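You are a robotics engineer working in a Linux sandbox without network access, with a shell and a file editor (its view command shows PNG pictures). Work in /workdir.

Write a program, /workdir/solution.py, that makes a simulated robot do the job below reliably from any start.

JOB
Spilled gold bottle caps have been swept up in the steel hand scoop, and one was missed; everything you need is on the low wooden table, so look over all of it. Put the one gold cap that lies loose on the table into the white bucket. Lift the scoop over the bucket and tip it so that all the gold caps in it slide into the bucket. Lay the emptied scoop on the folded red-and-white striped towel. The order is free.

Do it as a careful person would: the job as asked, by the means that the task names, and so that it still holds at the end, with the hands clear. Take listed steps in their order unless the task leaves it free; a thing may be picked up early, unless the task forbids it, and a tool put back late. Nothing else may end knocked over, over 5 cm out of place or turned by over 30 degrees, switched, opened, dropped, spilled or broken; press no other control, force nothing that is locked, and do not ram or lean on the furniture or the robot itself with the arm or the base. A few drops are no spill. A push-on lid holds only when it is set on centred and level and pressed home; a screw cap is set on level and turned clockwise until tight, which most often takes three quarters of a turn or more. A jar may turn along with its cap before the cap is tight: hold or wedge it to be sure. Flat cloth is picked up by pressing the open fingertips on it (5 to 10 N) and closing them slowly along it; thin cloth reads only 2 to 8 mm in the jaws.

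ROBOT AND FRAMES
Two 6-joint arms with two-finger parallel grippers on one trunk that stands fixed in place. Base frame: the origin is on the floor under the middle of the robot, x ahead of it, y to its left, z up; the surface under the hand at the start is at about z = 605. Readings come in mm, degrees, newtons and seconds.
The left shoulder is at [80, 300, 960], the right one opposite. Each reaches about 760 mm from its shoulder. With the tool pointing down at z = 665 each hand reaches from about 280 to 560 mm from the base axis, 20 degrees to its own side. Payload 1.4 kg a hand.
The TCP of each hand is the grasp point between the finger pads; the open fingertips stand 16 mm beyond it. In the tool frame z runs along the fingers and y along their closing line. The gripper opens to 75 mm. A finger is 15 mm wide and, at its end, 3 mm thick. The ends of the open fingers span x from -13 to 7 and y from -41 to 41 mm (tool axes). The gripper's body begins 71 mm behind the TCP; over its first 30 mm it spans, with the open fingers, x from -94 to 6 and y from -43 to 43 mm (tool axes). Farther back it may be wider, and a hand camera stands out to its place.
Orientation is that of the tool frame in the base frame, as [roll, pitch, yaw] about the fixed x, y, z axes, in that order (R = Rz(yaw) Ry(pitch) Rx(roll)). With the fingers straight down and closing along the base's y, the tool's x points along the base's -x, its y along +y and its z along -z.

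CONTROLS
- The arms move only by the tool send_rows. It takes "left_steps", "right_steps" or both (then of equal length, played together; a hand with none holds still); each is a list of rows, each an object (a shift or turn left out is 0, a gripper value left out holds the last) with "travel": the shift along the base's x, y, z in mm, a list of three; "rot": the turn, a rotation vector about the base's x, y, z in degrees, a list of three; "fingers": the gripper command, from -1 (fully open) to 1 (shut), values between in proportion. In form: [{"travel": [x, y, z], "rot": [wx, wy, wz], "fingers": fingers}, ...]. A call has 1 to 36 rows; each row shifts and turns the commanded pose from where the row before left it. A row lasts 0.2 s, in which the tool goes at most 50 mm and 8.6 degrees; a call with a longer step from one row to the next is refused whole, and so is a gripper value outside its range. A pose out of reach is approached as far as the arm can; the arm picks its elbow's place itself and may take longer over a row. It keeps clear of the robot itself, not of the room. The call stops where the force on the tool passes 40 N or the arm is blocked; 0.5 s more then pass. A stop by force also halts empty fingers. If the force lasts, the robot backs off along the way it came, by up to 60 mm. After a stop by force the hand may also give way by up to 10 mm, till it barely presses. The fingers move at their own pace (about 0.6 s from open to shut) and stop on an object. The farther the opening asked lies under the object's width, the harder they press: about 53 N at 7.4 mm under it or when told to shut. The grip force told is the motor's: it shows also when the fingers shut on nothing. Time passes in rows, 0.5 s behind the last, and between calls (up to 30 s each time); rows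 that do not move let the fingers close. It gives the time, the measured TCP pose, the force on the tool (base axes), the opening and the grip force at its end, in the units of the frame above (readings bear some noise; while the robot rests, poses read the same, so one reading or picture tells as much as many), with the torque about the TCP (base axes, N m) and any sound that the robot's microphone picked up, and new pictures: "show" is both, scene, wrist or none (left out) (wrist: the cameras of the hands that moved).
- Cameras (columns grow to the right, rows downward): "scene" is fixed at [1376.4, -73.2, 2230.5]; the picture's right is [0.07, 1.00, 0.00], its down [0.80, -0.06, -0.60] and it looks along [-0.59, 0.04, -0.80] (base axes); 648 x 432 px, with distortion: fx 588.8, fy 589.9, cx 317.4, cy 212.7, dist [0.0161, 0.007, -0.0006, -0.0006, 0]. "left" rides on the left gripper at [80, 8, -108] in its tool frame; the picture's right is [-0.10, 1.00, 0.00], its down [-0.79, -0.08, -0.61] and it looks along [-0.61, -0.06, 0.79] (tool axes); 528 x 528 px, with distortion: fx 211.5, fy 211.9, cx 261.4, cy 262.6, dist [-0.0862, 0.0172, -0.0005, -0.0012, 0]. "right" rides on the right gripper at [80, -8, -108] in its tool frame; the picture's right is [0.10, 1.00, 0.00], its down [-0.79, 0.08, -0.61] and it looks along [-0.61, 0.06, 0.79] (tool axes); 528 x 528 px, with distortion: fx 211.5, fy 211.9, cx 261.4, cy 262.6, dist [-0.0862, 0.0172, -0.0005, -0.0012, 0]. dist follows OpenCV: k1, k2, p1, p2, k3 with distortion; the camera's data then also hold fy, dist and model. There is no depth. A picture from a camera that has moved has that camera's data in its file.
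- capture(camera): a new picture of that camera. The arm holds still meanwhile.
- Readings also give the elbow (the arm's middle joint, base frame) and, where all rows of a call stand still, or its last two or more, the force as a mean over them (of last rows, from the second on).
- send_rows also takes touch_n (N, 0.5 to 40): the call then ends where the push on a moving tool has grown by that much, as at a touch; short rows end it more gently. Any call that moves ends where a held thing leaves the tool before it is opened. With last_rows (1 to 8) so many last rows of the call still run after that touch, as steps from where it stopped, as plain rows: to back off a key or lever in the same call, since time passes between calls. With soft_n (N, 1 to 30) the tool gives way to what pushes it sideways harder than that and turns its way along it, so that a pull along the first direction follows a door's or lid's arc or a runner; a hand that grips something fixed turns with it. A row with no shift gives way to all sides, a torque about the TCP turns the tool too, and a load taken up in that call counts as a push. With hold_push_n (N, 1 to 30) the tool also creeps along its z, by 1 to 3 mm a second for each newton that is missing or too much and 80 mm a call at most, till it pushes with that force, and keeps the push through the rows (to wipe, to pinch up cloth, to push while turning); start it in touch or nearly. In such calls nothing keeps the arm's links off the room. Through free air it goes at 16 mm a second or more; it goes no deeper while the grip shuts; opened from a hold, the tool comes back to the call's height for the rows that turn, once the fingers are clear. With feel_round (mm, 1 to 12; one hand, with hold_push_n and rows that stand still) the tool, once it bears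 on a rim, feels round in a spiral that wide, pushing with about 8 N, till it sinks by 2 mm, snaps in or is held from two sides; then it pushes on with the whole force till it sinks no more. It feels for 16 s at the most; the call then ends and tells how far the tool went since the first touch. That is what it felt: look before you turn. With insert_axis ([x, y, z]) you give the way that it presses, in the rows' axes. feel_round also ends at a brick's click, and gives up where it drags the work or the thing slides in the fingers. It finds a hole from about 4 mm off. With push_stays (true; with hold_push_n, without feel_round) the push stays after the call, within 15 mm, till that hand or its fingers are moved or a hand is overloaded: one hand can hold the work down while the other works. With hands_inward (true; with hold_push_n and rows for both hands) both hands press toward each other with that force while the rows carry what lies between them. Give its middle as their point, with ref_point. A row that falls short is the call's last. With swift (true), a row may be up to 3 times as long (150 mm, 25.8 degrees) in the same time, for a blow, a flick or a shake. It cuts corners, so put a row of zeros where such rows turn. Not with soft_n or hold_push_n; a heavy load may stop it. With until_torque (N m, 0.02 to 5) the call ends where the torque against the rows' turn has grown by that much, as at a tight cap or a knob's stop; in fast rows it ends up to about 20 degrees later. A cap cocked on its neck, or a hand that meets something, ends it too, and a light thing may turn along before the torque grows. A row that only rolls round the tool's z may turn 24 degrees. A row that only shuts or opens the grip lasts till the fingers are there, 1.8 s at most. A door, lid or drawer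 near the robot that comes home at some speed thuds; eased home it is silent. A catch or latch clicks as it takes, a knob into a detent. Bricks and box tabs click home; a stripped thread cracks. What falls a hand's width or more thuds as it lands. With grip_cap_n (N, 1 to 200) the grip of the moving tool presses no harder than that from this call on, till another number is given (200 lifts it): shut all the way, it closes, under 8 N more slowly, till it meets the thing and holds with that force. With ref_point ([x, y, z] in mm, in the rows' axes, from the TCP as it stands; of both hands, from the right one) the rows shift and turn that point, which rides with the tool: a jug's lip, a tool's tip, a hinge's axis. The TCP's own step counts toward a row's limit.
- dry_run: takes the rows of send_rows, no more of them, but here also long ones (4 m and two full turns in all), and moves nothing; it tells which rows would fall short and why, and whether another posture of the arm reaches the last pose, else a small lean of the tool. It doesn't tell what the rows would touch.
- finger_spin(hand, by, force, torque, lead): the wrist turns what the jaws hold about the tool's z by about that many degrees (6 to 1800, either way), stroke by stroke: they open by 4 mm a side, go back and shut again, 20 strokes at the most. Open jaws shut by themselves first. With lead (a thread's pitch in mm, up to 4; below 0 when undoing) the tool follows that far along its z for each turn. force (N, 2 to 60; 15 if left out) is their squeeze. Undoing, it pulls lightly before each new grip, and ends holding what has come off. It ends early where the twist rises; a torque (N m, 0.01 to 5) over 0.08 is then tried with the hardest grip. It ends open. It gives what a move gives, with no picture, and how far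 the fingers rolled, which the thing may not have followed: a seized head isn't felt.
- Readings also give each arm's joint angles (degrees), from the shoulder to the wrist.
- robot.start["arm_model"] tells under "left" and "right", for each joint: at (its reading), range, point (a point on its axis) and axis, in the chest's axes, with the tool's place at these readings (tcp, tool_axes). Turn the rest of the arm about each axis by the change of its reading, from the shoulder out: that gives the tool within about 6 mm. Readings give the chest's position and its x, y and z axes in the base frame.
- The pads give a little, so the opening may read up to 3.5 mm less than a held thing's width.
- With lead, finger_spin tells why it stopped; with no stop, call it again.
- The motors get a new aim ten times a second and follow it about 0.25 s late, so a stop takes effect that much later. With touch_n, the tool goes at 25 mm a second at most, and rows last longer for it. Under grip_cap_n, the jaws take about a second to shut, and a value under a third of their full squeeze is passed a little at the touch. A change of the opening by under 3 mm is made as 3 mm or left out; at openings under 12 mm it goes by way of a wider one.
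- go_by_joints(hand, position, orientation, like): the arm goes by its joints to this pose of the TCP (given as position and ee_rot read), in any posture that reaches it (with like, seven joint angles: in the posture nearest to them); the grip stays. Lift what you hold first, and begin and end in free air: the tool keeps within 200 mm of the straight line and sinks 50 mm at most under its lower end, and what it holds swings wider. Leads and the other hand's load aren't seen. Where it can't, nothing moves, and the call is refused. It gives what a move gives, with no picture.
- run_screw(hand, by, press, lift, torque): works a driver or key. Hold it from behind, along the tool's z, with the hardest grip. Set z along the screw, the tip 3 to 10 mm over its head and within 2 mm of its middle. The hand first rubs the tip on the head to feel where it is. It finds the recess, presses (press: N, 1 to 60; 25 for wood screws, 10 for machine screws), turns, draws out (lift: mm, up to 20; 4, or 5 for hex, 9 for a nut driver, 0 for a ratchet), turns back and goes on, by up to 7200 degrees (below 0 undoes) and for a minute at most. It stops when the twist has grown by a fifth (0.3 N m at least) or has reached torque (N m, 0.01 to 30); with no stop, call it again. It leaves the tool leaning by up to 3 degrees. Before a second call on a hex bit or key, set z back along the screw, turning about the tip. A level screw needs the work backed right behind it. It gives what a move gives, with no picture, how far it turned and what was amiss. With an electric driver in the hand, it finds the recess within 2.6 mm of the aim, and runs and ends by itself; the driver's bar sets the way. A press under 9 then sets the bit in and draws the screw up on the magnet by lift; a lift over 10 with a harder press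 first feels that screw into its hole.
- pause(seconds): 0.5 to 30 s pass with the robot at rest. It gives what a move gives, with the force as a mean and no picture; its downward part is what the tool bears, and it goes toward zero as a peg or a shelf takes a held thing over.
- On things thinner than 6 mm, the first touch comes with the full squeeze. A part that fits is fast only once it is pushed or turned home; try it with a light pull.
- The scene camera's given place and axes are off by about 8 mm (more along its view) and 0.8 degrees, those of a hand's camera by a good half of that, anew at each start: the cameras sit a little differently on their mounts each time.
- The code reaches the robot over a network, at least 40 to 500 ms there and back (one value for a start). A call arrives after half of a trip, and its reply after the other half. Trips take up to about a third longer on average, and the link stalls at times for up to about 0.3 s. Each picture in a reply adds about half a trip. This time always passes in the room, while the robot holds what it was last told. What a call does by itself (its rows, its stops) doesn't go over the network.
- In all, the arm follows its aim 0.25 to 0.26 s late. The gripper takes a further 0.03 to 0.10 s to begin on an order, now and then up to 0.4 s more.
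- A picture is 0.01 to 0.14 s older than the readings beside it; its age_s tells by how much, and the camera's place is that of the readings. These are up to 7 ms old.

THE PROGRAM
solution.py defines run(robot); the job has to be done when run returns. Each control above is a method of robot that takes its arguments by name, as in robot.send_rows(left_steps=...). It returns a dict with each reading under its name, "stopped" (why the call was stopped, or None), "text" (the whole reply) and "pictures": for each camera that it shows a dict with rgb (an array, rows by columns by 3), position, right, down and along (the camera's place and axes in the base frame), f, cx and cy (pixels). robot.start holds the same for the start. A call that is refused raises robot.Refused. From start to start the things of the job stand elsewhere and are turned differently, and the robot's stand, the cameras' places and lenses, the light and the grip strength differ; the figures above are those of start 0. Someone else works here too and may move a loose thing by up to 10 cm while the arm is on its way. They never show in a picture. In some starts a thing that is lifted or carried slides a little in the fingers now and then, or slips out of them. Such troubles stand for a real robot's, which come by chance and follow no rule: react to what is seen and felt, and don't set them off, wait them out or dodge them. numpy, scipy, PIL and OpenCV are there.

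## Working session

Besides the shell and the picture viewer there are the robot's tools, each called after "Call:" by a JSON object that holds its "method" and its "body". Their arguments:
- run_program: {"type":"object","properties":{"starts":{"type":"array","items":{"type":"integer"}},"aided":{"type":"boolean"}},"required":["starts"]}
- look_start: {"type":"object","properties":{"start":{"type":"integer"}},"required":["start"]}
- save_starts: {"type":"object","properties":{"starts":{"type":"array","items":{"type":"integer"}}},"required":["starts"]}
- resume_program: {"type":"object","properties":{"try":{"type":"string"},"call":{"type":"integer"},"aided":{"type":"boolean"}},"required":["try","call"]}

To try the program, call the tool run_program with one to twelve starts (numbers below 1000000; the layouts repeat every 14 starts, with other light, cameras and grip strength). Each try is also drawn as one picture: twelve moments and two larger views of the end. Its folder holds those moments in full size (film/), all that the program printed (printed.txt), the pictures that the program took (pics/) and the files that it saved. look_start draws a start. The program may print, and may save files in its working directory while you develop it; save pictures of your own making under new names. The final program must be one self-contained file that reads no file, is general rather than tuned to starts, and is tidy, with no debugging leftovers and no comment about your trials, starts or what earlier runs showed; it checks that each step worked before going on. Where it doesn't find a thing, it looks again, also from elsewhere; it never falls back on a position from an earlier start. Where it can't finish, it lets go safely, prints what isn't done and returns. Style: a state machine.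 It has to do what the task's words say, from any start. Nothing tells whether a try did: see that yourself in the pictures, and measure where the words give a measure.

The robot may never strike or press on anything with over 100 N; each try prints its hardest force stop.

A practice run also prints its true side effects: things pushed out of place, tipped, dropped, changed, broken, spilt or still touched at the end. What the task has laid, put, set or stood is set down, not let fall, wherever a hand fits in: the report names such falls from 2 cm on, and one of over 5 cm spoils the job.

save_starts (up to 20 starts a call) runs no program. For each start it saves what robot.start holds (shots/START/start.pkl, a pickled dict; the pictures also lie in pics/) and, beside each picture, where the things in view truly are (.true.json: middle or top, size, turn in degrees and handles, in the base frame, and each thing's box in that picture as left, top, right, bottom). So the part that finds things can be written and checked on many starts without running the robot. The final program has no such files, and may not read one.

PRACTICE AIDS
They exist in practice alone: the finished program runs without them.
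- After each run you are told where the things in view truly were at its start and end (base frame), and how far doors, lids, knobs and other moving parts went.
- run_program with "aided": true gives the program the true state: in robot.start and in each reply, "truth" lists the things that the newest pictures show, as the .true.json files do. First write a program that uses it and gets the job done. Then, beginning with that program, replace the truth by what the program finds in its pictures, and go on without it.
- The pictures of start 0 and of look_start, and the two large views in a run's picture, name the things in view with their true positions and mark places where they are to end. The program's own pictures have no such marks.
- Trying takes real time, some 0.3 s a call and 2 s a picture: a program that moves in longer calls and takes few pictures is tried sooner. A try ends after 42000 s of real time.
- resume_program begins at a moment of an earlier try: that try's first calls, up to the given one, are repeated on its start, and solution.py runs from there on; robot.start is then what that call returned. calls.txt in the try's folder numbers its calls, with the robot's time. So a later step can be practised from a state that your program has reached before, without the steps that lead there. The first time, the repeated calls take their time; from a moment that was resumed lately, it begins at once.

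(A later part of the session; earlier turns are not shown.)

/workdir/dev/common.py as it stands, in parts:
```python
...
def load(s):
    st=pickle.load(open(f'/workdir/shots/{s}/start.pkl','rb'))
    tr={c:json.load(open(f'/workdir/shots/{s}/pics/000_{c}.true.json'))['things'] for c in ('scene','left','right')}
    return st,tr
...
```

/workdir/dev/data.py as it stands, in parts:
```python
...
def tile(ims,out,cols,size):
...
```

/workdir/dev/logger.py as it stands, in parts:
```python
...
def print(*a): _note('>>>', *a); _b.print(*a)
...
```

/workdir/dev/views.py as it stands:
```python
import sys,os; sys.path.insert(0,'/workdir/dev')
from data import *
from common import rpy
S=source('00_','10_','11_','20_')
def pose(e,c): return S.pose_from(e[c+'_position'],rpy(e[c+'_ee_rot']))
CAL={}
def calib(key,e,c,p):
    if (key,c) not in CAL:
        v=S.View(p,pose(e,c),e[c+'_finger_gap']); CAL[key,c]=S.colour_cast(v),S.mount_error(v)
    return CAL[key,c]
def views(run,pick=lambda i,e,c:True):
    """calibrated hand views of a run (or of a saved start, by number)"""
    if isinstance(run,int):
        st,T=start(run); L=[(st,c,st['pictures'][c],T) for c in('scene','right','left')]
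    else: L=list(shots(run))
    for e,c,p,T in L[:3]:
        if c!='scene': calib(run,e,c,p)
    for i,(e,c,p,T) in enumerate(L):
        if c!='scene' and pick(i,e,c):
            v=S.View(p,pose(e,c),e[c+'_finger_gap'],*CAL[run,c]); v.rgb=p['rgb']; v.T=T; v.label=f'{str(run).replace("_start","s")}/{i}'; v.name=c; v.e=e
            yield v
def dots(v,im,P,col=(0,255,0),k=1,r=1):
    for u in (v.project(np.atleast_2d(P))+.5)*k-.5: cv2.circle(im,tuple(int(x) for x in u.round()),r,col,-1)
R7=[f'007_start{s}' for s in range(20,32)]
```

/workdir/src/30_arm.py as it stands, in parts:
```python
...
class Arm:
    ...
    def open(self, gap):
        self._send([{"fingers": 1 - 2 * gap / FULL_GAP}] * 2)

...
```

Call:
{"method": "run_program", "body": {"starts": [35,38,39,40,41,42,43,44,45,46,47,48], "aided": true}}

```text
start 35: the program ran to its end; ended at 225 s after 140 calls; force stops 0; side effects: none; picture: runs/012_start35/film.png
truly, at the start (base frame, mm): spare screw cap middle [395.0, -201.0, 613.0], turned 62.0 degrees; bucket middle [500.0, 0.0, 737.0], turned -90.0 degrees; flour scoop middle [450.0, 310.0, 626.0], turned 0.0 degrees; spare screw cap middle [450.0, 308.0, 622.0], turned -90.0 degrees; spare screw cap middle [414.0, 309.0, 621.0], turned -90.0 degrees; folded tea towel middle [340.0, 170.0, 613.0], turned -90.0 degrees; bucket handle middle [367.0, 0.0, 843.0], turned to 93.0 degrees (shut 93.0, open -93.0)
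truly, at the end (base frame, mm): spare screw cap middle [419.0, -119.0, 613.0], turned 59.0 degrees; bucket middle [500.0, 0.0, 737.0], turned -90.0 degrees; flour scoop middle [333.0, 165.0, 642.0], turned 62.0 degrees; folded tea towel middle [340.0, 170.0, 613.0], turned -90.0 degrees; bucket handle middle [367.0, 0.0, 843.0], turned to 93.0 degrees (shut 93.0, open -93.0)
truly, parts that move: bucket handle turns from 93 (shut) to -93 (open) degrees: 93 at the start, 93 to 93 on the way, 93 at the end
PICK_CAP: the cap is no longer there
PICK_CAP: the arm does not get at the cap
PICK_CAP: the arm does not get at the cap
PICK_CAP: the arm does not get at the cap
PICK_CAP: the arm does not get at the cap
PICK_CAP: the arm does not get at the cap
Not done: a loose cap is not in the bucket.

start 38: the program ran to its end; ended at 371 s after 228 calls; force stops 0; side effects: none; picture: runs/012_start38/film.png
truly, at the start (base frame, mm): spare screw cap middle [523.0, -227.0, 613.0], turned -90.0 degrees; bucket middle [600.0, -50.0, 737.0], turned -90.0 degrees; flour scoop middle [550.0, 260.0, 626.0], turned 0.0 degrees; spare screw cap middle [550.0, 258.0, 622.0], turned -90.0 degrees; spare screw cap middle [514.0, 259.0, 621.0], turned -90.0 degrees; folded tea towel middle [440.0, 120.0, 613.0], turned -90.0 degrees; bucket handle middle [467.0, -50.0, 843.0], turned to 93.0 degrees (shut 93.0, open -93.0)
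truly, at the end (base frame, mm): spare screw cap middle [523.0, -227.0, 613.0], turned -90.0 degrees; bucket middle [624.0, -118.0, 737.0], turned -100.0 degrees; flour scoop middle [550.0, 259.0, 626.0], turned 0.0 degrees; spare screw cap middle [549.0, 258.0, 621.0], turned -90.0 degrees; spare screw cap middle [514.0, 258.0, 621.0], turned -90.0 degrees; folded tea towel middle [440.0, 120.0, 613.0], turned -90.0 degrees; bucket handle middle [493.0, -95.0, 843.0], turned to 93.0 degrees (shut 93.0, open -93.0)
truly, parts that move: bucket handle turns from 93 (shut) to -93 (open) degrees: 93 at the start, 93 to 93 on the way, 93 at the end
PICK_CAP: the arm does not get at the cap
PICK_CAP: the cap is no longer there
PICK_CAP: the cap is no longer there
PICK_CAP: the cap is no longer there
PICK_CAP: the cap is no longer there
PICK_CAP: the cap is no longer there
POUR: the arm does not get at the bucket's opening
POUR: the arm does not get at the bucket's opening
POUR: the arm does not get at the bucket's opening
POUR: the arm does not get at the bucket's opening
POUR: the arm does not get at the bucket's opening
POUR: the arm does not get at the bucket's opening
Not done: a loose cap is not in the bucket; the scoop is not emptied into the bucket; the scoop is not on the towel.

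start 39: the program ran to its end; ended at 501 s after 325 calls; force stops 0; side effects: none; picture: runs/012_start39/film.png
truly, at the start (base frame, mm): spare screw cap middle [363.0, -215.0, 613.0], turned -34.0 degrees; bucket middle [550.0, -50.0, 737.0], turned -90.0 degrees; flour scoop middle [500.0, 260.0, 626.0], turned 0.0 degrees; spare screw cap middle [500.0, 258.0, 622.0], turned -90.0 degrees; spare screw cap middle [464.0, 259.0, 621.0], turned -90.0 degrees; folded tea towel middle [390.0, 120.0, 613.0], turned -90.0 degrees; bucket handle middle [417.0, -50.0, 843.0], turned to 93.0 degrees (shut 93.0, open -93.0)
truly, at the end (base frame, mm): spare screw cap middle [555.0, -70.0, 617.0], turned 170.0 degrees; bucket middle [538.0, -44.0, 737.0], turned -92.0 degrees; flour scoop middle [385.0, 96.0, 642.0], turned 69.0 degrees; spare screw cap middle [509.0, -2.0, 625.0], turned 151.0 degrees; spare screw cap middle [560.0, -42.0, 626.0], turned 77.0 degrees; folded tea towel middle [383.0, 108.0, 613.0], turned -91.0 degrees; bucket handle middle [405.0, -40.0, 843.0], turned to 93.0 degrees (shut 93.0, open -93.0)
truly, parts that move: bucket handle turns from 93 (shut) to -93 (open) degrees: 93 at the start, 93 to 93 on the way, 93 at the end
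PICK_SCOOP: the fingers are not round it
POUR: stopped in row 8 (left hand): the held thing left the tool
PICK_CAP: the fingers did not close on it
PICK_SCOOP: the fingers are not round it
The job is done.

start 40: the program ran to its end; ended at 472 s after 288 calls; force stops 0; side effects: none; picture: runs/012_start40/film.png
truly, at the start (base frame, mm): spare screw cap middle [530.0, -283.0, 613.0], turned -80.0 degrees; bucket middle [550.0, -50.0, 737.0], turned -90.0 degrees; flour scoop middle [500.0, 260.0, 626.0], turned 0.0 degrees; spare screw cap middle [500.0, 258.0, 622.0], turned -90.0 degrees; spare screw cap middle [464.0, 259.0, 621.0], turned -90.0 degrees; folded tea towel middle [390.0, 120.0, 613.0], turned -90.0 degrees; bucket handle middle [417.0, -50.0, 843.0], turned to 93.0 degrees (shut 93.0, open -93.0)
truly, at the end (base frame, mm): bucket middle [530.0, -41.0, 737.0], turned -90.0 degrees; flour scoop middle [404.0, 149.0, 643.0], turned 64.0 degrees; spare screw cap middle [451.0, -63.0, 625.0], turned -137.0 degrees; folded tea towel middle [390.0, 120.0, 613.0], turned -90.0 degrees; bucket handle middle [397.0, -40.0, 843.0], turned to 93.0 degrees (shut 93.0, open -93.0)
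truly, parts that move: bucket handle turns from 93 (shut) to -93 (open) degrees: 93 at the start, 93 to 93 on the way, 93 at the end
POUR: stopped in row 9 (left hand): the held thing left the tool
PICK_SCOOP: the fingers are not round it
LAY_SCOOP: the towel is no longer there
The job is done.

start 41: the program ran to its end; ended at 426 s after 248 calls; force stops 0; side effects: none; picture: runs/012_start41/film.png
truly, at the start (base frame, mm): spare screw cap middle [449.0, -345.0, 613.0], turned 21.0 degrees; bucket middle [500.0, -50.0, 737.0], turned -90.0 degrees; flour scoop middle [450.0, 260.0, 626.0], turned 0.0 degrees; spare screw cap middle [450.0, 258.0, 622.0], turned -90.0 degrees; spare screw cap middle [414.0, 259.0, 621.0], turned -90.0 degrees; folded tea towel middle [340.0, 120.0, 613.0], turned -90.0 degrees; bucket handle middle [367.0, -50.0, 843.0], turned to 93.0 degrees (shut 93.0, open -93.0)
truly, at the end (base frame, mm): bucket middle [584.0, -59.0, 737.0], turned -87.0 degrees; flour scoop middle [450.0, 260.0, 626.0], turned 0.0 degrees; spare screw cap middle [450.0, 258.0, 622.0], turned -90.0 degrees; spare screw cap middle [414.0, 259.0, 621.0], turned -90.0 degrees; folded tea towel middle [340.0, 120.0, 613.0], turned -90.0 degrees; bucket handle middle [451.0, -66.0, 843.0], turned to 93.0 degrees (shut 93.0, open -93.0)
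truly, parts that move: bucket handle turns from 93 (shut) to -93 (open) degrees: 93 at the start, 93 to 93 on the way, 93 at the end
SURVEY: the scoop is not to be seen
SURVEY: the scoop is not to be seen
SURVEY: the scoop is not to be seen
SURVEY: the scoop is not to be seen
SURVEY: the scoop is not to be seen
PICK_SCOOP: the bucket is no longer there
Not done: the scoop is not emptied into the bucket; the scoop is not on the towel.

start 42: the program ran to its end; ended at 186 s after 112 calls; force stops 0; side effects: none; picture: runs/012_start42/film.png
truly, at the start (base frame, mm): spare screw cap middle [353.0, -267.0, 613.0], turned -49.0 degrees; bucket middle [550.0, -50.0, 737.0], turned -90.0 degrees; flour scoop middle [500.0, 260.0, 626.0], turned 0.0 degrees; spare screw cap middle [500.0, 258.0, 622.0], turned -90.0 degrees; spare screw cap middle [464.0, 259.0, 621.0], turned -90.0 degrees; folded tea towel middle [390.0, 120.0, 613.0], turned -90.0 degrees; bucket handle middle [417.0, -50.0, 843.0], turned to 93.0 degrees (shut 93.0, open -93.0)
truly, at the end (base frame, mm): bucket middle [550.0, -50.0, 737.0], turned -90.0 degrees; flour scoop middle [379.0, 125.0, 642.0], turned 98.0 degrees; folded tea towel middle [390.0, 120.0, 613.0], turned -90.0 degrees; bucket handle middle [417.0, -50.0, 843.0], turned to 93.0 degrees (shut 93.0, open -93.0)
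truly, parts that move: bucket handle turns from 93 (shut) to -93 (open) degrees: 93 at the start, 93 to 93 on the way, 93 at the end
The job is done.

start 43: the program ran to its end; ended at 167 s after 106 calls; force stops 0; side effects: none; picture: runs/012_start43/film.png
truly, at the start (base frame, mm): spare screw cap middle [444.0, -321.0, 613.0], turned -10.0 degrees; bucket middle [500.0, -100.0, 737.0], turned -90.0 degrees; flour scoop middle [450.0, 210.0, 626.0], turned 0.0 degrees; spare screw cap middle [450.0, 208.0, 622.0], turned -90.0 degrees; spare screw cap middle [414.0, 209.0, 621.0], turned -90.0 degrees; folded tea towel middle [340.0, 70.0, 613.0], turned -90.0 degrees; bucket handle middle [367.0, -100.0, 843.0], turned to 93.0 degrees (shut 93.0, open -93.0)
truly, at the end (base frame, mm): bucket middle [499.0, -99.0, 737.0], turned -89.0 degrees; flour scoop middle [352.0, 80.0, 642.0], turned 52.0 degrees; folded tea towel middle [340.0, 70.0, 613.0], turned -90.0 degrees; bucket handle middle [366.0, -100.0, 843.0], turned to 93.0 degrees (shut 93.0, open -93.0)
truly, parts that move: bucket handle turns from 93 (shut) to -93 (open) degrees: 93 at the start, 93 to 93 on the way, 93 at the end
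The job is done.

start 44: the program ran to its end; ended at 291 s after 189 calls; force stops 0; side effects: none; picture: runs/012_start44/film.png
truly, at the start (base frame, mm): spare screw cap middle [389.0, -207.0, 613.0], turned -135.0 degrees; bucket middle [500.0, 0.0, 737.0], turned -90.0 degrees; flour scoop middle [450.0, 310.0, 626.0], turned 0.0 degrees; spare screw cap middle [450.0, 308.0, 622.0], turned -90.0 degrees; spare screw cap middle [414.0, 309.0, 621.0], turned -90.0 degrees; folded tea towel middle [340.0, 170.0, 613.0], turned -90.0 degrees; bucket handle middle [367.0, 0.0, 843.0], turned to 93.0 degrees (shut 93.0, open -93.0)
truly, at the end (base frame, mm): bucket middle [500.0, 0.0, 737.0], turned -90.0 degrees; flour scoop middle [343.0, 175.0, 642.0], turned 57.0 degrees; spare screw cap middle [473.0, -20.0, 617.0], turned -48.0 degrees; spare screw cap middle [465.0, -58.0, 617.0], turned -32.0 degrees; folded tea towel middle [340.0, 170.0, 613.0], turned -90.0 degrees; bucket handle middle [367.0, 0.0, 843.0], turned to 93.0 degrees (shut 93.0, open -93.0)
truly, parts that move: bucket handle turns from 93 (shut) to -93 (open) degrees: 93 at the start, 93 to 93 on the way, 93 at the end
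PICK_SCOOP: the fingers are not round it
PICK_SCOOP: the fingers are not round it
PICK_SCOOP: the fingers are not round it
The job is done.

start 45: the program ran to its end; ended at 173 s after 105 calls; force stops 0; side effects: none; picture: runs/012_start45/film.png
truly, at the start (base frame, mm): spare screw cap middle [365.0, -329.0, 613.0], turned 62.0 degrees; bucket middle [511.0, -127.0, 737.0], turned -4.0 degrees; flour scoop middle [450.0, 260.0, 626.0], turned 0.0 degrees; spare screw cap middle [450.0, 258.0, 622.0], turned -90.0 degrees; spare screw cap middle [414.0, 259.0, 621.0], turned -90.0 degrees; folded tea towel middle [340.0, 120.0, 613.0], turned -90.0 degrees; bucket handle middle [501.0, -259.0, 843.0], turned to 93.0 degrees (shut 93.0, open -93.0)
truly, at the end (base frame, mm): bucket middle [512.0, -127.0, 737.0], turned -4.0 degrees; flour scoop middle [345.0, 123.0, 642.0], turned 43.0 degrees; spare screw cap middle [578.0, -89.0, 617.0], turned 150.0 degrees; folded tea towel middle [340.0, 120.0, 613.0], turned -90.0 degrees; bucket handle middle [502.0, -259.0, 843.0], turned to 93.0 degrees (shut 93.0, open -93.0)
truly, parts that move: bucket handle turns from 93 (shut) to -93 (open) degrees: 93 at the start, 93 to 93 on the way, 93 at the end
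The job is done.

start 46: the program ran to its end; ended at 185 s after 112 calls; force stops 0; side effects: none; picture: runs/012_start46/film.png
truly, at the start (base frame, mm): spare screw cap middle [501.0, -229.0, 613.0], turned 133.0 degrees; bucket middle [500.0, -50.0, 737.0], turned -90.0 degrees; flour scoop middle [450.0, 260.0, 626.0], turned 0.0 degrees; spare screw cap middle [450.0, 258.0, 622.0], turned -90.0 degrees; spare screw cap middle [414.0, 259.0, 621.0], turned -90.0 degrees; folded tea towel middle [340.0, 120.0, 613.0], turned -90.0 degrees; bucket handle middle [367.0, -50.0, 843.0], turned to 93.0 degrees (shut 93.0, open -93.0)
truly, at the end (base frame, mm): bucket middle [500.0, -50.0, 737.0], turned -90.0 degrees; flour scoop middle [327.0, 98.0, 642.0], turned 50.0 degrees; folded tea towel middle [340.0, 120.0, 613.0], turned -90.0 degrees; bucket handle middle [367.0, -50.0, 843.0], turned to 93.0 degrees (shut 93.0, open -93.0)
truly, parts that move: bucket handle turns from 93 (shut) to -93 (open) degrees: 93 at the start, 93 to 93 on the way, 93 at the end
The job is done.

start 47: the program ran to its end; ended at 313 s after 210 calls; force stops 0; side effects: none; picture: runs/012_start47/film.png
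truly, at the start (base frame, mm): spare screw cap middle [437.0, -258.0, 613.0], turned 36.0 degrees; bucket middle [550.0, -50.0, 737.0], turned -90.0 degrees; flour scoop middle [500.0, 260.0, 626.0], turned 0.0 degrees; spare screw cap middle [500.0, 258.0, 622.0], turned -90.0 degrees; spare screw cap middle [464.0, 259.0, 621.0], turned -90.0 degrees; folded tea towel middle [390.0, 120.0, 613.0], turned -90.0 degrees; bucket handle middle [417.0, -50.0, 843.0], turned to 93.0 degrees (shut 93.0, open -93.0)
truly, at the end (base frame, mm): bucket middle [578.0, -14.0, 737.0], turned -82.0 degrees; flour scoop middle [500.0, 260.0, 626.0], turned 0.0 degrees; spare screw cap middle [500.0, 258.0, 622.0], turned -90.0 degrees; spare screw cap middle [464.0, 259.0, 621.0], turned -90.0 degrees; folded tea towel middle [390.0, 120.0, 613.0], turned -90.0 degrees; bucket handle middle [446.0, -32.0, 843.0], turned to 93.0 degrees (shut 93.0, open -93.0)
truly, parts that move: bucket handle turns from 93 (shut) to -93 (open) degrees: 93 at the start, 93 to 93 on the way, 93 at the end
PICK_SCOOP: the fingers are not round it
PICK_SCOOP: the fingers are not round it
PICK_SCOOP: the fingers are not round it
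PICK_SCOOP: the fingers are not round it
PICK_SCOOP: the fingers are not round it
PICK_SCOOP: the fingers are not round it
Not done: the scoop is not emptied into the bucket; the scoop is not on the towel.

start 48: the program ran to its end; ended at 173 s after 106 calls; force stops 0; side effects: none; picture: runs/012_start48/film.png
truly, at the start (base frame, mm): spare screw cap middle [348.0, -255.0, 613.0], turned 3.0 degrees; bucket middle [500.0, -50.0, 737.0], turned -90.0 degrees; flour scoop middle [450.0, 260.0, 626.0], turned 0.0 degrees; spare screw cap middle [450.0, 258.0, 622.0], turned -90.0 degrees; spare screw cap middle [414.0, 259.0, 621.0], turned -90.0 degrees; folded tea towel middle [340.0, 120.0, 613.0], turned -90.0 degrees; bucket handle middle [367.0, -50.0, 843.0], turned to 93.0 degrees (shut 93.0, open -93.0)
truly, at the end (base frame, mm): bucket middle [500.0, -49.0, 737.0], turned -89.0 degrees; flour scoop middle [350.0, 121.0, 642.0], turned 51.0 degrees; spare screw cap middle [454.0, -38.0, 617.0], turned 77.0 degrees; folded tea towel middle [340.0, 120.0, 613.0], turned -90.0 degrees; bucket handle middle [367.0, -51.0, 843.0], turned to 93.0 degrees (shut 93.0, open -93.0)
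truly, parts that move: bucket handle turns from 93 (shut) to -93 (open) degrees: 93 at the start, 93 to 93 on the way, 93 at the end
The job is done.
```

```bash
cd /workdir && cat > dev/moves.py <<'E'
"""when things jumped without being held"""
import sys,glob,re; sys.path.insert(0,'/workdir/dev')
from data import *
for d in sorted(sum([glob.glob('/workdir/runs/'+a+'*') for a in sys.argv[1:]],[])):
    try: L=pickle.load(open(d+'/log.pkl','rb'))
    except Exception: continue
    last=None
    for e in L:
        if not e.get('truth'): continue
        now={}
        for t in e['truth']: now.setdefault(t['name'],t)
        if last and not any(w in e['tag'] for w in('recover',)):
            for n,t in now.items():
                if n in last and 'handle' not in n and (n in('bucket','folded tea towel') or ('pick_' in e['tag'])):
                    dd=np.array(t['centre'])-last[n]['centre']
                    if 12<np.linalg.norm(dd)<130: print(d.split('/')[-1],n,last[n]['centre'][:2],dd,t['yaw']-last[n]['yaw'],f"t{tl:.0f}-{e['time']:.0f}",e['tag'],np.round(e['right_position']),np.round(e['left_position']))
        last={**(last or {}),**now}; tl=e['time']
E
python dev/moves.py 010 012; for s in 44 47 39; do dev/pr 012_start$s 150 | grep -B12 "not round it" | grep "find_scoop\|round it\|truth" | head -8; dev/pr 012_start$s 150 | grep -B3 "not round it" | head -2; done
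```

```text
010_start32 spare screw cap [501.0, -229.0] [-52. -39.   0.] -1.0 t19-22 pick_cap>grasp>approach [ 497. -236.  661.] [330. 330. 958.]
010_start32 spare screw cap [449.0, -268.0] [-9. -8.  0.] 0.0 t22-22 pick_cap>grasp>approach [ 497. -236.  661.] [330. 330. 958.]
010_start33 spare screw cap [437.0, -258.0] [-29. -51.   0.] 1.0 t20-23 pick_cap>grasp>approach [ 432. -255.  659.] [330. 331. 960.]
010_start33 spare screw cap [408.0, -309.0] [-17. -30.   0.] -2.0 t23-23 pick_cap>grasp>approach [ 432. -255.  659.] [330. 331. 960.]
010_start34 bucket [500.0, -50.0] [-29. -53.   0.] -7.0 t13-17 pick_cap>grasp>approach>travel [ 333. -250.  933.] [330. 329. 959.]
012_start35 spare screw cap [395.0, -201.0] [22. 76.  0.] -3.0 t25-29 pick_cap>grasp>approach [ 395. -191.  658.] [ 370.  301. 1050.]
012_start38 bucket [600.0, -50.0] [ 10. -33.   0.] -4.0 t13-17 pick_cap>measure_bucket>travel [ 518. -102.  950.] [ 370.  300. 1047.]
012_start38 bucket [610.0, -83.0] [ 10. -29.   0.] -5.0 t17-17 pick_cap>measure_bucket [ 518. -102.  950.] [ 370.  300. 1047.]
012_start39 folded tea towel [391.0, 131.0] [ -8. -23.   0.] -1.0 t190-191 pick_cap>grasp>open [ 371. -314. 1048.] [400. 217. 632.]
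012_start41 bucket [500.0, -50.0] [99. -8.  0.] -1.0 t60-64 pick_cap>grasp>approach>travel [ 459. -343.  937.] [ 372.  301. 1047.]
012_start47 bucket [550.0, -50.0] [42. 38.  0.] 5.0 t18-22 pick_cap>grasp>approach>travel [ 422. -272.  933.] [ 369.  301. 1049.]
 find_scoop (([478.8, 316.5, 630 ]), ([-0.8, 0 , 0 ]))
 find_scoop (([469.4, 316.5, 630 ]), ([-1.8, 0 , 0 ]))
 find_scoop (([481.4, 315.6, 630 ]), ([-2.5, 0 , 0 ]))
>>> PICK_SCOOP: the fingers are not round it
 find_scoop (([469.8, 316.6, 630 ]), ([-2., 0., 0]))
 find_scoop (([482.6, 314.8, 630 ]), ([-2.8, 0 , 0 ]))
>>> PICK_SCOOP: the fingers are not round it
 find_scoop (([469.5, 316.2, 630 ]), ([-1.8, 0 , 0 ]))
#69 t108.4 l pick_scoop>grasp>lower n2 [494.8 315.9 631.6 -1.6 4.9 0.2] F[-4.1, -0.6, 3.5] g61.9/0.2 
#70 capture left pic26 pick_scoop>grasp
 find_scoop (([522.7, 257.1, 630 ]), ([2.1, 0 , 0 ]))
 find_scoop (([539.4, 261.3, 630 ]), ([1.6, 0 , 0 ]))
>>> PICK_SCOOP: the fingers are not round it
 find_scoop (([536.7, 254.9, 630 ]), ([2.6, 0 , 0 ]))
 find_scoop (([522.5, 257.9, 630 ]), ([1.7, 0 , 0 ]))
 find_scoop (([521.5, 258.4, 630 ]), ([1.7, 0 , 0 ]))
>>> PICK_SCOOP: the fingers are not round it
 find_scoop (([522.4, 257.5, 630 ]), ([1.8, 0 , 0 ]))
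#72 t114.9 l pick_scoop>grasp>lower n2 [553.3 259.1 631.4 2.3 10.9 -0.2] F[2.2, -0.4, 0.7] g62.1/0 
#73 capture left pic27 pick_scoop>grasp
 find_scoop (([523.1, 262.4, 630 ]), ([0.1, 0 , 0 ]))
 find_scoop (([517.5, 263.6, 630 ]), ([-0.3, 0 , 0 ]))
 find_scoop (([517.3, 264.3, 630 ]), ([-1.2, 0 , 0 ]))
>>> PICK_SCOOP: the fingers are not round it
 find_scoop (([535 , 259.1, 630 ]), ([-0.9, 0 , 0 ]))
 find_scoop (([529.1, 259.7, 630 ]), ([-1.9, 0 , 0 ]))
 find_scoop (([529.3, 259.1, 630 ]), ([-2.2, 0 , 0 ]))
>>> PICK_SCOOP: the fingers are not round it
#68 t104.4 l pick_scoop>grasp>lower n2 [554.7 262.6 650.5 -0.4 6 -0.1] F[2.4, -0.9, 1.4] g61.9/0 
#69 capture left pic26 pick_scoop>grasp
```

```bash
cd /workdir && F='lower n2\|mount_error\|travel\|open n2'; dev/pr 012_start38 140 | grep -v "$F" | sed -n '8,48p'; echo; dev/pr 012_start41 140 | grep -v "$F" | grep -B14 -m1 "not to be seen" | cut -c1-100;  dev/pr 012_start41 140 | grep -B6 -m1 "bucket is no longer"; echo; dev/pr 012_start35 140 | grep -B7 -m1 "cap is no longer"
```

```text
#9 capture left pic6 pick_cap>post_watcher
 find_bucket [599.5 -50.9]
#11 capture right pic7 pick_cap>measure_bucket
 truth {'bucket': ([620, -112, 737], -99, 0)}
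 find_bucket [631.8 -97.8]
#14 capture left pic8 pick_cap>grasp>approach>follow_bucket
 truth {'bucket': ([623, -120, 737], -100, 0)}
 find_bucket [ 623.9 -121.4]
#16 capture left pic9 pick_cap>grasp>approach>follow_bucket
 find_bucket [ 623.9 -122.1]
#17 t28.7 r pick_cap>grasp>approach n8 [ 494 -285.5 761.8 35.5 57.9 -0.5] F[-0.7, -1.1, 4.7] g62.1/0.1 
#18 capture left pic10 pick_cap>grasp>approach>follow_bucket
 find_bucket [ 624.1 -122.7]
#19 capture right pic11 pick_cap>grasp>approach
 find_cap [ 542.6 -218.3 613 ]
>>> PICK_CAP: the arm does not get at the cap
#20 t33.2 r recover>retreat n11 [ 483.9 -288.8 926.9 35.1 56.8 0.4] F[1.4, 0.9, -1.8] g62.1/0 
#22 capture right pic12 survey>search>look_for
 find_bucket None
#24 capture left pic13 survey>search>look_for
 find_bucket [ 616.7 -103.2]
#25 capture left pic14 survey>look_for
 find_scoop (([568.3, 263.5, 630 ]), ([2.6, 0 , 0 ]))
#26 capture right pic15 survey>look_for
 find_cap [ 548.1 -237.5 613 ]
#28 capture left pic16 pick_cap>post_watcher
 find_bucket [ 624.4 -121.3]
#30 capture right pic17 pick_cap>measure_bucket
 find_bucket [ 640.7 -110.2]
#33 capture left pic18 pick_cap>grasp>approach>follow_bucket
 find_bucket [ 624.5 -120.2]
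#34 t57.2 r pick_cap>grasp>approach n8 [ 519.7 -280.5 762.9 54 51.6 -0.2] F[-2.6, 1.2, 2.6] g62.1/0 
#35 capture left pic19 pick_cap>grasp>approach>follow_bucket
 find_bucket [ 625.7 -120.8]
#36 capture right pic20 pick_cap>grasp>approach
 find_cap [ 535.6 -225.4 613 ]
#37 t60.6 r pick_cap>grasp>approach n8 [ 520.8 -248.2 655.6 54.1 49.3 0.1] F[-2, -1, 2.5] g62.1/0.1 
#38 capture right pic21 pick_cap>grasp>approach
 find_cap [ 535.3 -209 613 ]
#39 t62.2 r pick_cap>grasp>approach n3 [ 523.4 -231.9 656.5 54.1 49.6 -0.2] F[0.8, -1.4, 0.8] g62.1/0 
#46 capture right pic22 pick_cap>grasp

#86 capture right pic32 survey>look_for
 find_scoop None
#89 capture left pic33 survey>look_for
 find_scoop None
#91 capture right pic34 survey>look_for
 find_scoop None
#93 capture left pic35 survey>look_for
 find_scoop None
#95 capture right pic36 survey>look_for
 find_scoop None
#97 capture right pic37 survey>look_for
 find_cap None
#99 capture left pic38 survey>look_for
 find_cap None
>>> SURVEY: the scoop is not to be seen
#215 t367.1 r pick_scoop>post_watcher>travel n12 [ 369.2 -335.9 1047.5 50.3 47.5 -0.2] F[-3, 3.1, -4.1] g41.5/0.1 
#216 capture right pic98 pick_scoop>post_watcher
 find_bucket [595.2 -70.4]
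#217 t370.9 l pick_scoop>measure_bucket>travel n13 [471.8 17.3 952.8 -33.9 18.4 -0 ] F[-10, 6.3, -4.2] g75.1/0.1 
#218 capture left pic99 pick_scoop>measure_bucket
 find_bucket None
>>> PICK_SCOOP: the bucket is no longer there

#27 capture left pic15 pick_cap>grasp>approach>follow_bucket
 find_bucket [488.9 7 ]
#28 capture right pic16 pick_cap>grasp>approach
 find_cap [ 420.8 -101.7 613 ]
#29 t44.7 r pick_cap>grasp>approach n8 [ 396.8 -128.7 654.1 52.9 54.1 -0.9] F[-0.2, -1.1, 4.1] g62.1/0.1 
#30 capture right pic17 pick_cap>grasp>approach
 find_cap None
>>> PICK_CAP: the cap is no longer there
```

```bash
cd /workdir && cat > /tmp/a.py <<'E'
import sys; sys.path.insert(0,'dev')
from views import *
ims=[]
for run,ids in (('012_start41',(4,99)),('012_start35',(16,17)),('012_start47',(27,)),('012_start39',(26,)),('012_start38',(12,)),('012_start44',(26,))):
    for v in views(run,lambda i,e,c:i in ids):
        ims.append((v.label,v.rgb)); print(v.label,CAL[run,v.name])
tile(ims,'/tmp/a.png',4,380)
E
python /tmp/a.py
```

```text
012s41/4 (array([-0. , -0.1]), array([ 1.2,  2.3, -1.4]))
012s41/99 (array([-0. , -0.1]), array([ 1.2,  2.3, -1.4]))
012s35/16 (array([ 0., -0.]), array([ 3.2, -2.3,  1.2]))
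012s35/17 (array([ 0., -0.]), array([ 3.2, -2.3,  1.2]))
012s47/27 (array([-0.,  0.]), array([ 3.4, -3.6,  0.1]))
012s39/26 (array([ 0., -0.]), array([-5.8,  3.6,  3.1]))
012s38/12 (array([0., 0.]), array([-4.5,  4.2,  4.9]))
012s44/26 (array([-0., -0.]), array([-0.6, -0.4,  3.4]))
```

View /tmp/a.png

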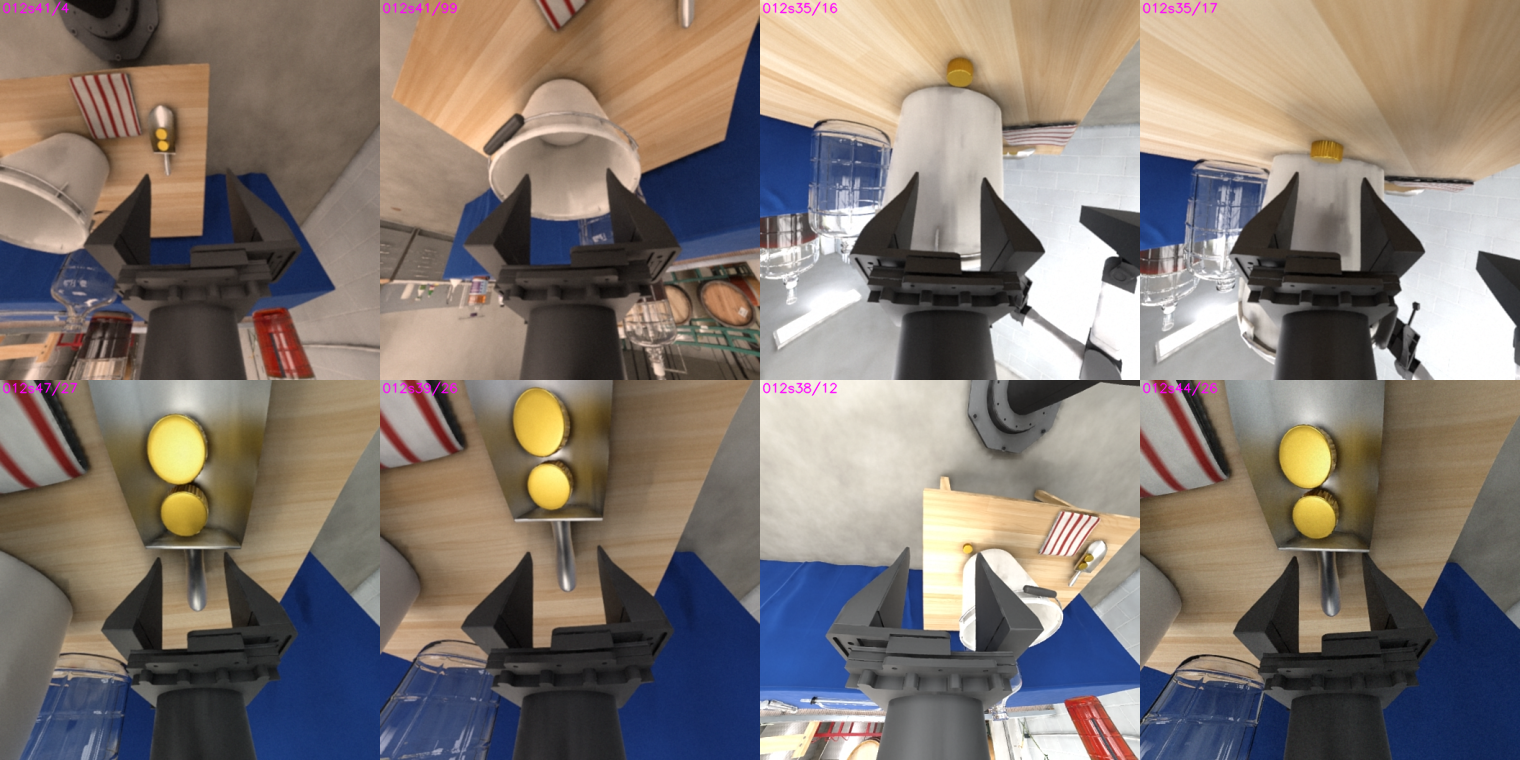

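```bash
cd /workdir && wc -l src/*.py && cat src/00_head.py src/10_see.py
```

```text
  134 src/00_head.py
  109 src/10_see.py
  173 src/11_find.py
  249 src/20_plan.py
  110 src/30_arm.py
  415 src/40_job.py
 1190 total
"""Put the loose gold cap into the bucket, empty the scoop into it and lay the scoop on the towel.

Lengths are in mm and angles in degrees, in the base frame.  A pose is the vector
[x, y, z, yaw, pitch, bank].  With all three angles at zero the fingers point down and close
along y; pitch swings them away from the hand's camera and bank leans them sideways.
"""
import re
from dataclasses import dataclass
from enum import Enum, auto

import cv2
import numpy as np
from scipy import ndimage
from scipy.optimize import differential_evolution
from scipy.spatial.transform import Rotation

X, Y, Z, YAW, PITCH, BANK = range(6)
UP = np.array([0.0, 0.0, 1.0])
MIRROR = np.array([1.0, -1.0, 1.0])
FINGERS_DOWN = np.diag([-1.0, 1.0, -1.0])

TABLE_Z = 605.0
CAP_RADIUS, CAP_HEIGHT = 16.0, 16.0
RIM_Z, RIM_RADIUS = 868.0, 137.0
FLOOR_Z, FLOOR_RADIUS = 609.0, 100.0
TOWEL_Z, TOWEL_SIDE = 620.0, 160.0
HANDLE_Z = 630.0
TRAVEL_Z = 935.0
PINCH = np.array([-2.0, 0.0, 8.0])
FULL_GAP = 75.0

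# The scoop's frame: origin where the handle meets the back plate, x along the handle.
LIP = np.array([-130.0, 0.0, -22.0])
SOLE = np.array([-33.0, 0.0, -25.0])
GRIP = np.array([30.0, 0.0, 0.0])


# ---------------------------------------------------------------- geometry

def turn(rotvec):
    return Rotation.from_rotvec(rotvec, degrees=True).as_matrix()


def turn_between(first, second):
    return Rotation.from_matrix(second @ np.swapaxes(first, -1, -2)).as_rotvec(degrees=True)


def heading(angle):
    return np.stack([np.cos(np.radians(angle)), np.sin(np.radians(angle))], -1)


def bearing(vector):
    return np.degrees(np.arctan2(vector[1], vector[0]))


def apart(first, second):
    """Horizontal distance."""
    return np.linalg.norm(np.asarray(first)[..., :2] - np.asarray(second)[..., :2], axis=-1)


def over(value, limit):
    return np.maximum(value - limit, 0.0)


def ramp(value, low, high):
    return np.clip((value - low) / (high - low), 0.0, 1.0)


def grid(*ranges):
    return np.stack(np.meshgrid(*ranges, indexing="ij"), -1).reshape(-1, len(ranges))


def circle(radius, z, count=48):
    return np.c_[radius * heading(np.arange(count) * 360 / count), np.full(count, z)]


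def outline(chains, facing, spacing):
    """Points and outward normals along counter-clockwise chains of corners, and their mirror image."""
    points, normals = [], []
    for chain in map(np.array, chains):
        for start, edge in zip(chain, np.diff(chain, axis=0)):
            count = int(np.ceil(np.linalg.norm(edge) / spacing))
            normal = np.cross(edge, facing)
            points += [start + edge * (index + 0.5) / count for index in range(count)]
            normals += [normal / np.linalg.norm(normal)] * count
    return tuple(np.vstack([each, each * MIRROR]) for each in (points, normals))


def raised(pose, height):
    return pose + np.eye(6)[Z] * height


def difference(pose, other):
    return np.r_[pose[:3] - other[:3], (pose[3:] - other[3:] + 180) % 360 - 180]


def tool_axes(pose):
    angles = np.stack([pose[..., YAW], pose[..., BANK], -pose[..., PITCH]], -1)
    return Rotation.from_euler("ZXY", angles, degrees=True).as_matrix() @ FINGERS_DOWN


def from_tool(pose, points):
    return pose[:3] + points @ tool_axes(pose).T


def pose_from(position, axes):
    yaw, bank, pitch = Rotation.from_matrix(axes @ FINGERS_DOWN).as_euler("ZXY", degrees=True)
    return np.array([*position, yaw, -pitch, bank])


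@dataclass
class Frame:
    """Where the scoop is, or many such places at once: in the base frame or in the tool frame."""
    origin: np.ndarray
    axes: np.ndarray

    def turned(self, vectors):
        return vectors @ np.swapaxes(self.axes, -1, -2)

    def place(self, points):
        return (self.origin if self.origin.ndim == 1 else self.origin[:, None]) + self.turned(points)

    def moved(self, changes):
        """Shifted and turned about the gripped point, along and about its own axes."""
        axes = self.axes @ turn(changes[..., 3:])
        return Frame(self.place(GRIP + changes[..., :3]) - axes @ GRIP, axes)

    def in_tool(self, pose):
        return Frame((self.origin - pose[:3]) @ tool_axes(pose), tool_axes(pose).T @ self.axes)

    def in_base(self, pose):
        return Frame(from_tool(pose, self.origin), tool_axes(pose) @ self.axes)


# ---------------------------------------------------------------- pictures

WOOD_TINT = np.array([0.145, 0.23])


class View:
    """A picture from a hand's camera, with maps of what in it is wood, gold, red and grey.

    Tints are logarithms of the ratios red to green and green to blue, less the camera's cast.
    """

    def __init__(self, picture, pose, gap, cast=0.0, mount_error=(0.0, 0.0, 0.0)):
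        self.pose, self.gap = pose.copy(), gap
        self.position = picture["position"] + tool_axes(pose) @ mount_error
        self.axes = np.transpose([picture["right"], picture["down"], picture["along"]])
        self.focal = np.array([picture["f"], picture.get("fy", picture["f"])])
        self.centre = np.array([picture["cx"], picture["cy"]])
        self.distortion = picture.get("dist", np.zeros(5))

        rgb = cv2.GaussianBlur(np.float32(picture["rgb"]), (0, 0), 0.8)
        self.logs = np.log(rgb + 10)
        self.tint = -np.diff(self.logs, axis=2) - cast
        reddish, yellowish = self.tint[..., 0], self.tint[..., 1]
        warmth = self.tint @ WOOD_TINT / (WOOD_TINT @ WOOD_TINT) + 0.35 * ramp(rgb[..., 0], 235, 252)
        brassy = yellowish - 1.6 * reddish
        self.wood = ramp(warmth, 0.35, 0.7) * ramp(brassy, 0.2, 0.1) * ramp(brassy, -0.3, -0.15)
        self.gold = ramp(brassy + over(yellowish, 0.45), 0.12, 0.28) * ramp(yellowish, 0.15, 0.3)
        self.red = ramp(reddish - abs(yellowish), 0.2, 0.4)
        self.grey = ramp(abs(self.tint).sum(2), 0.3, 0.15)

        self.clear = np.ones(self.wood.shape, np.float32)
        y = gap / 2
        finger = np.array([(7, y - 1, 17), (7, y + 4, 17), (7, y + 29, -55), (7, y + 29, -70),
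                           (-8, y - 1, 17), (-70, y - 1, -65)])
        body = np.array([(7, y + 27, -59), (7, 46, -82), (-30, 36, -150)])
        for part in finger, finger * MIRROR, np.vstack([body, body * MIRROR]):
            self.hide(from_tool(pose, part))

    def _stretch(self, flat):
        k1, k2, _, _, k3 = self.distortion
        square = np.minimum(flat[..., :1] ** 2 + flat[..., 1:] ** 2, 9)
        return 1 + square * (k1 + square * (k2 + square * k3))

    def project(self, points):
        local = (points - self.position) @ self.axes
        flat = local[..., :2] / np.maximum(local[..., 2:], 1.0)
        return self.centre + self.focal * flat * self._stretch(flat)

    def on_plane(self, pixels, z):
        """Where the pixels' rays meet the level plane at that height."""
        flat = distorted = (pixels - self.centre) / self.focal
        for _ in range(12):
            flat = distorted / self._stretch(flat)
        rays = flat @ self.axes[:, :2].T + self.axes[:, Z]
        return self.position + rays * (z - self.position[Z]) / np.minimum(rays[..., 2:], -1e-3)

    def sample(self, points, *maps):
        """How far the points are in sight, and the value of each map where they show."""
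        where = np.moveaxis(self.project(points), -1, 0)[::-1]
        return [ndimage.map_coordinates(each, where, order=1) for each in (self.clear, *maps)]

    def steps(self, points, normals, width, *maps):
        """How much each map falls from inside an outline to outside it; zero where out of sight."""
        sight, *values = self.sample(np.stack([points - width * normals, points + width * normals]), *maps)
        return [(inner - outer) * sight.prod(0) for inner, outer in values]

    def share(self, points, feature):
        """The mean of a map over those of the points that are in sight."""
        sight, values = self.sample(points, feature)
        return (sight * values).sum() / max(sight.sum(), 1)

    def silhouette(self, points):
        mask = np.zeros(self.clear.shape, np.uint8)
        return cv2.fillConvexPoly(mask, cv2.convexHull(np.int32(self.project(points).round())), 1) > 0

    def hide(self, points):
        self.clear[self.silhouette(points)] = 0


def colour_cast(view):
    """What the camera adds to every tint, judged from the table's wood."""
    tints = view.tint[(abs(view.tint - [0.2, 0.3]) < 0.2).all(2) & (view.logs.min(2) > 4)]
    wood = WOOD_TINT
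    for _ in range(3):
        woody = tints[tints.sum(1) > wood.sum() - 0.15]
        wood = np.median(woody, 0) if len(woody) > 2000 else wood
    return wood - WOOD_TINT


def mount_error(view):
    """How far the camera is from its stated place on the hand, judged from the dark fingers."""
    y = view.gap / 2
    points, normals = outline(
        [[(-31.5, y, -22.5), (-6.5, y, 14.5), (5.5, y, 14.5), (5.5, y + 2.7, 14.5),
          (5.5, y + 7.5, -11.5), (5.5, y + 17, -34)]], facing=(-0.5, 0, 0.87), spacing=3)
    normals = normals @ tool_axes(view.pose).T
    backdrop = np.minimum(view.logs.max(2) + abs(view.tint).sum(2), 5.3)
    view.clear[:] = 1

    def cost(errors):
        shifted = from_tool(view.pose, points - errors[:, None])
        return 2e-4 * (errors ** 2).sum(1) + sum(
            np.tanh(view.steps(shifted, normals, width, backdrop)[0]).mean(1) for width in (0.8, 2.5))

    trials = grid(*[np.arange(-18, 19, 3.0)] * 3)
    rough = trials[cost(trials).argmin()]
    return minimise(cost, rough - 7, rough + 7, rounds=25)
```

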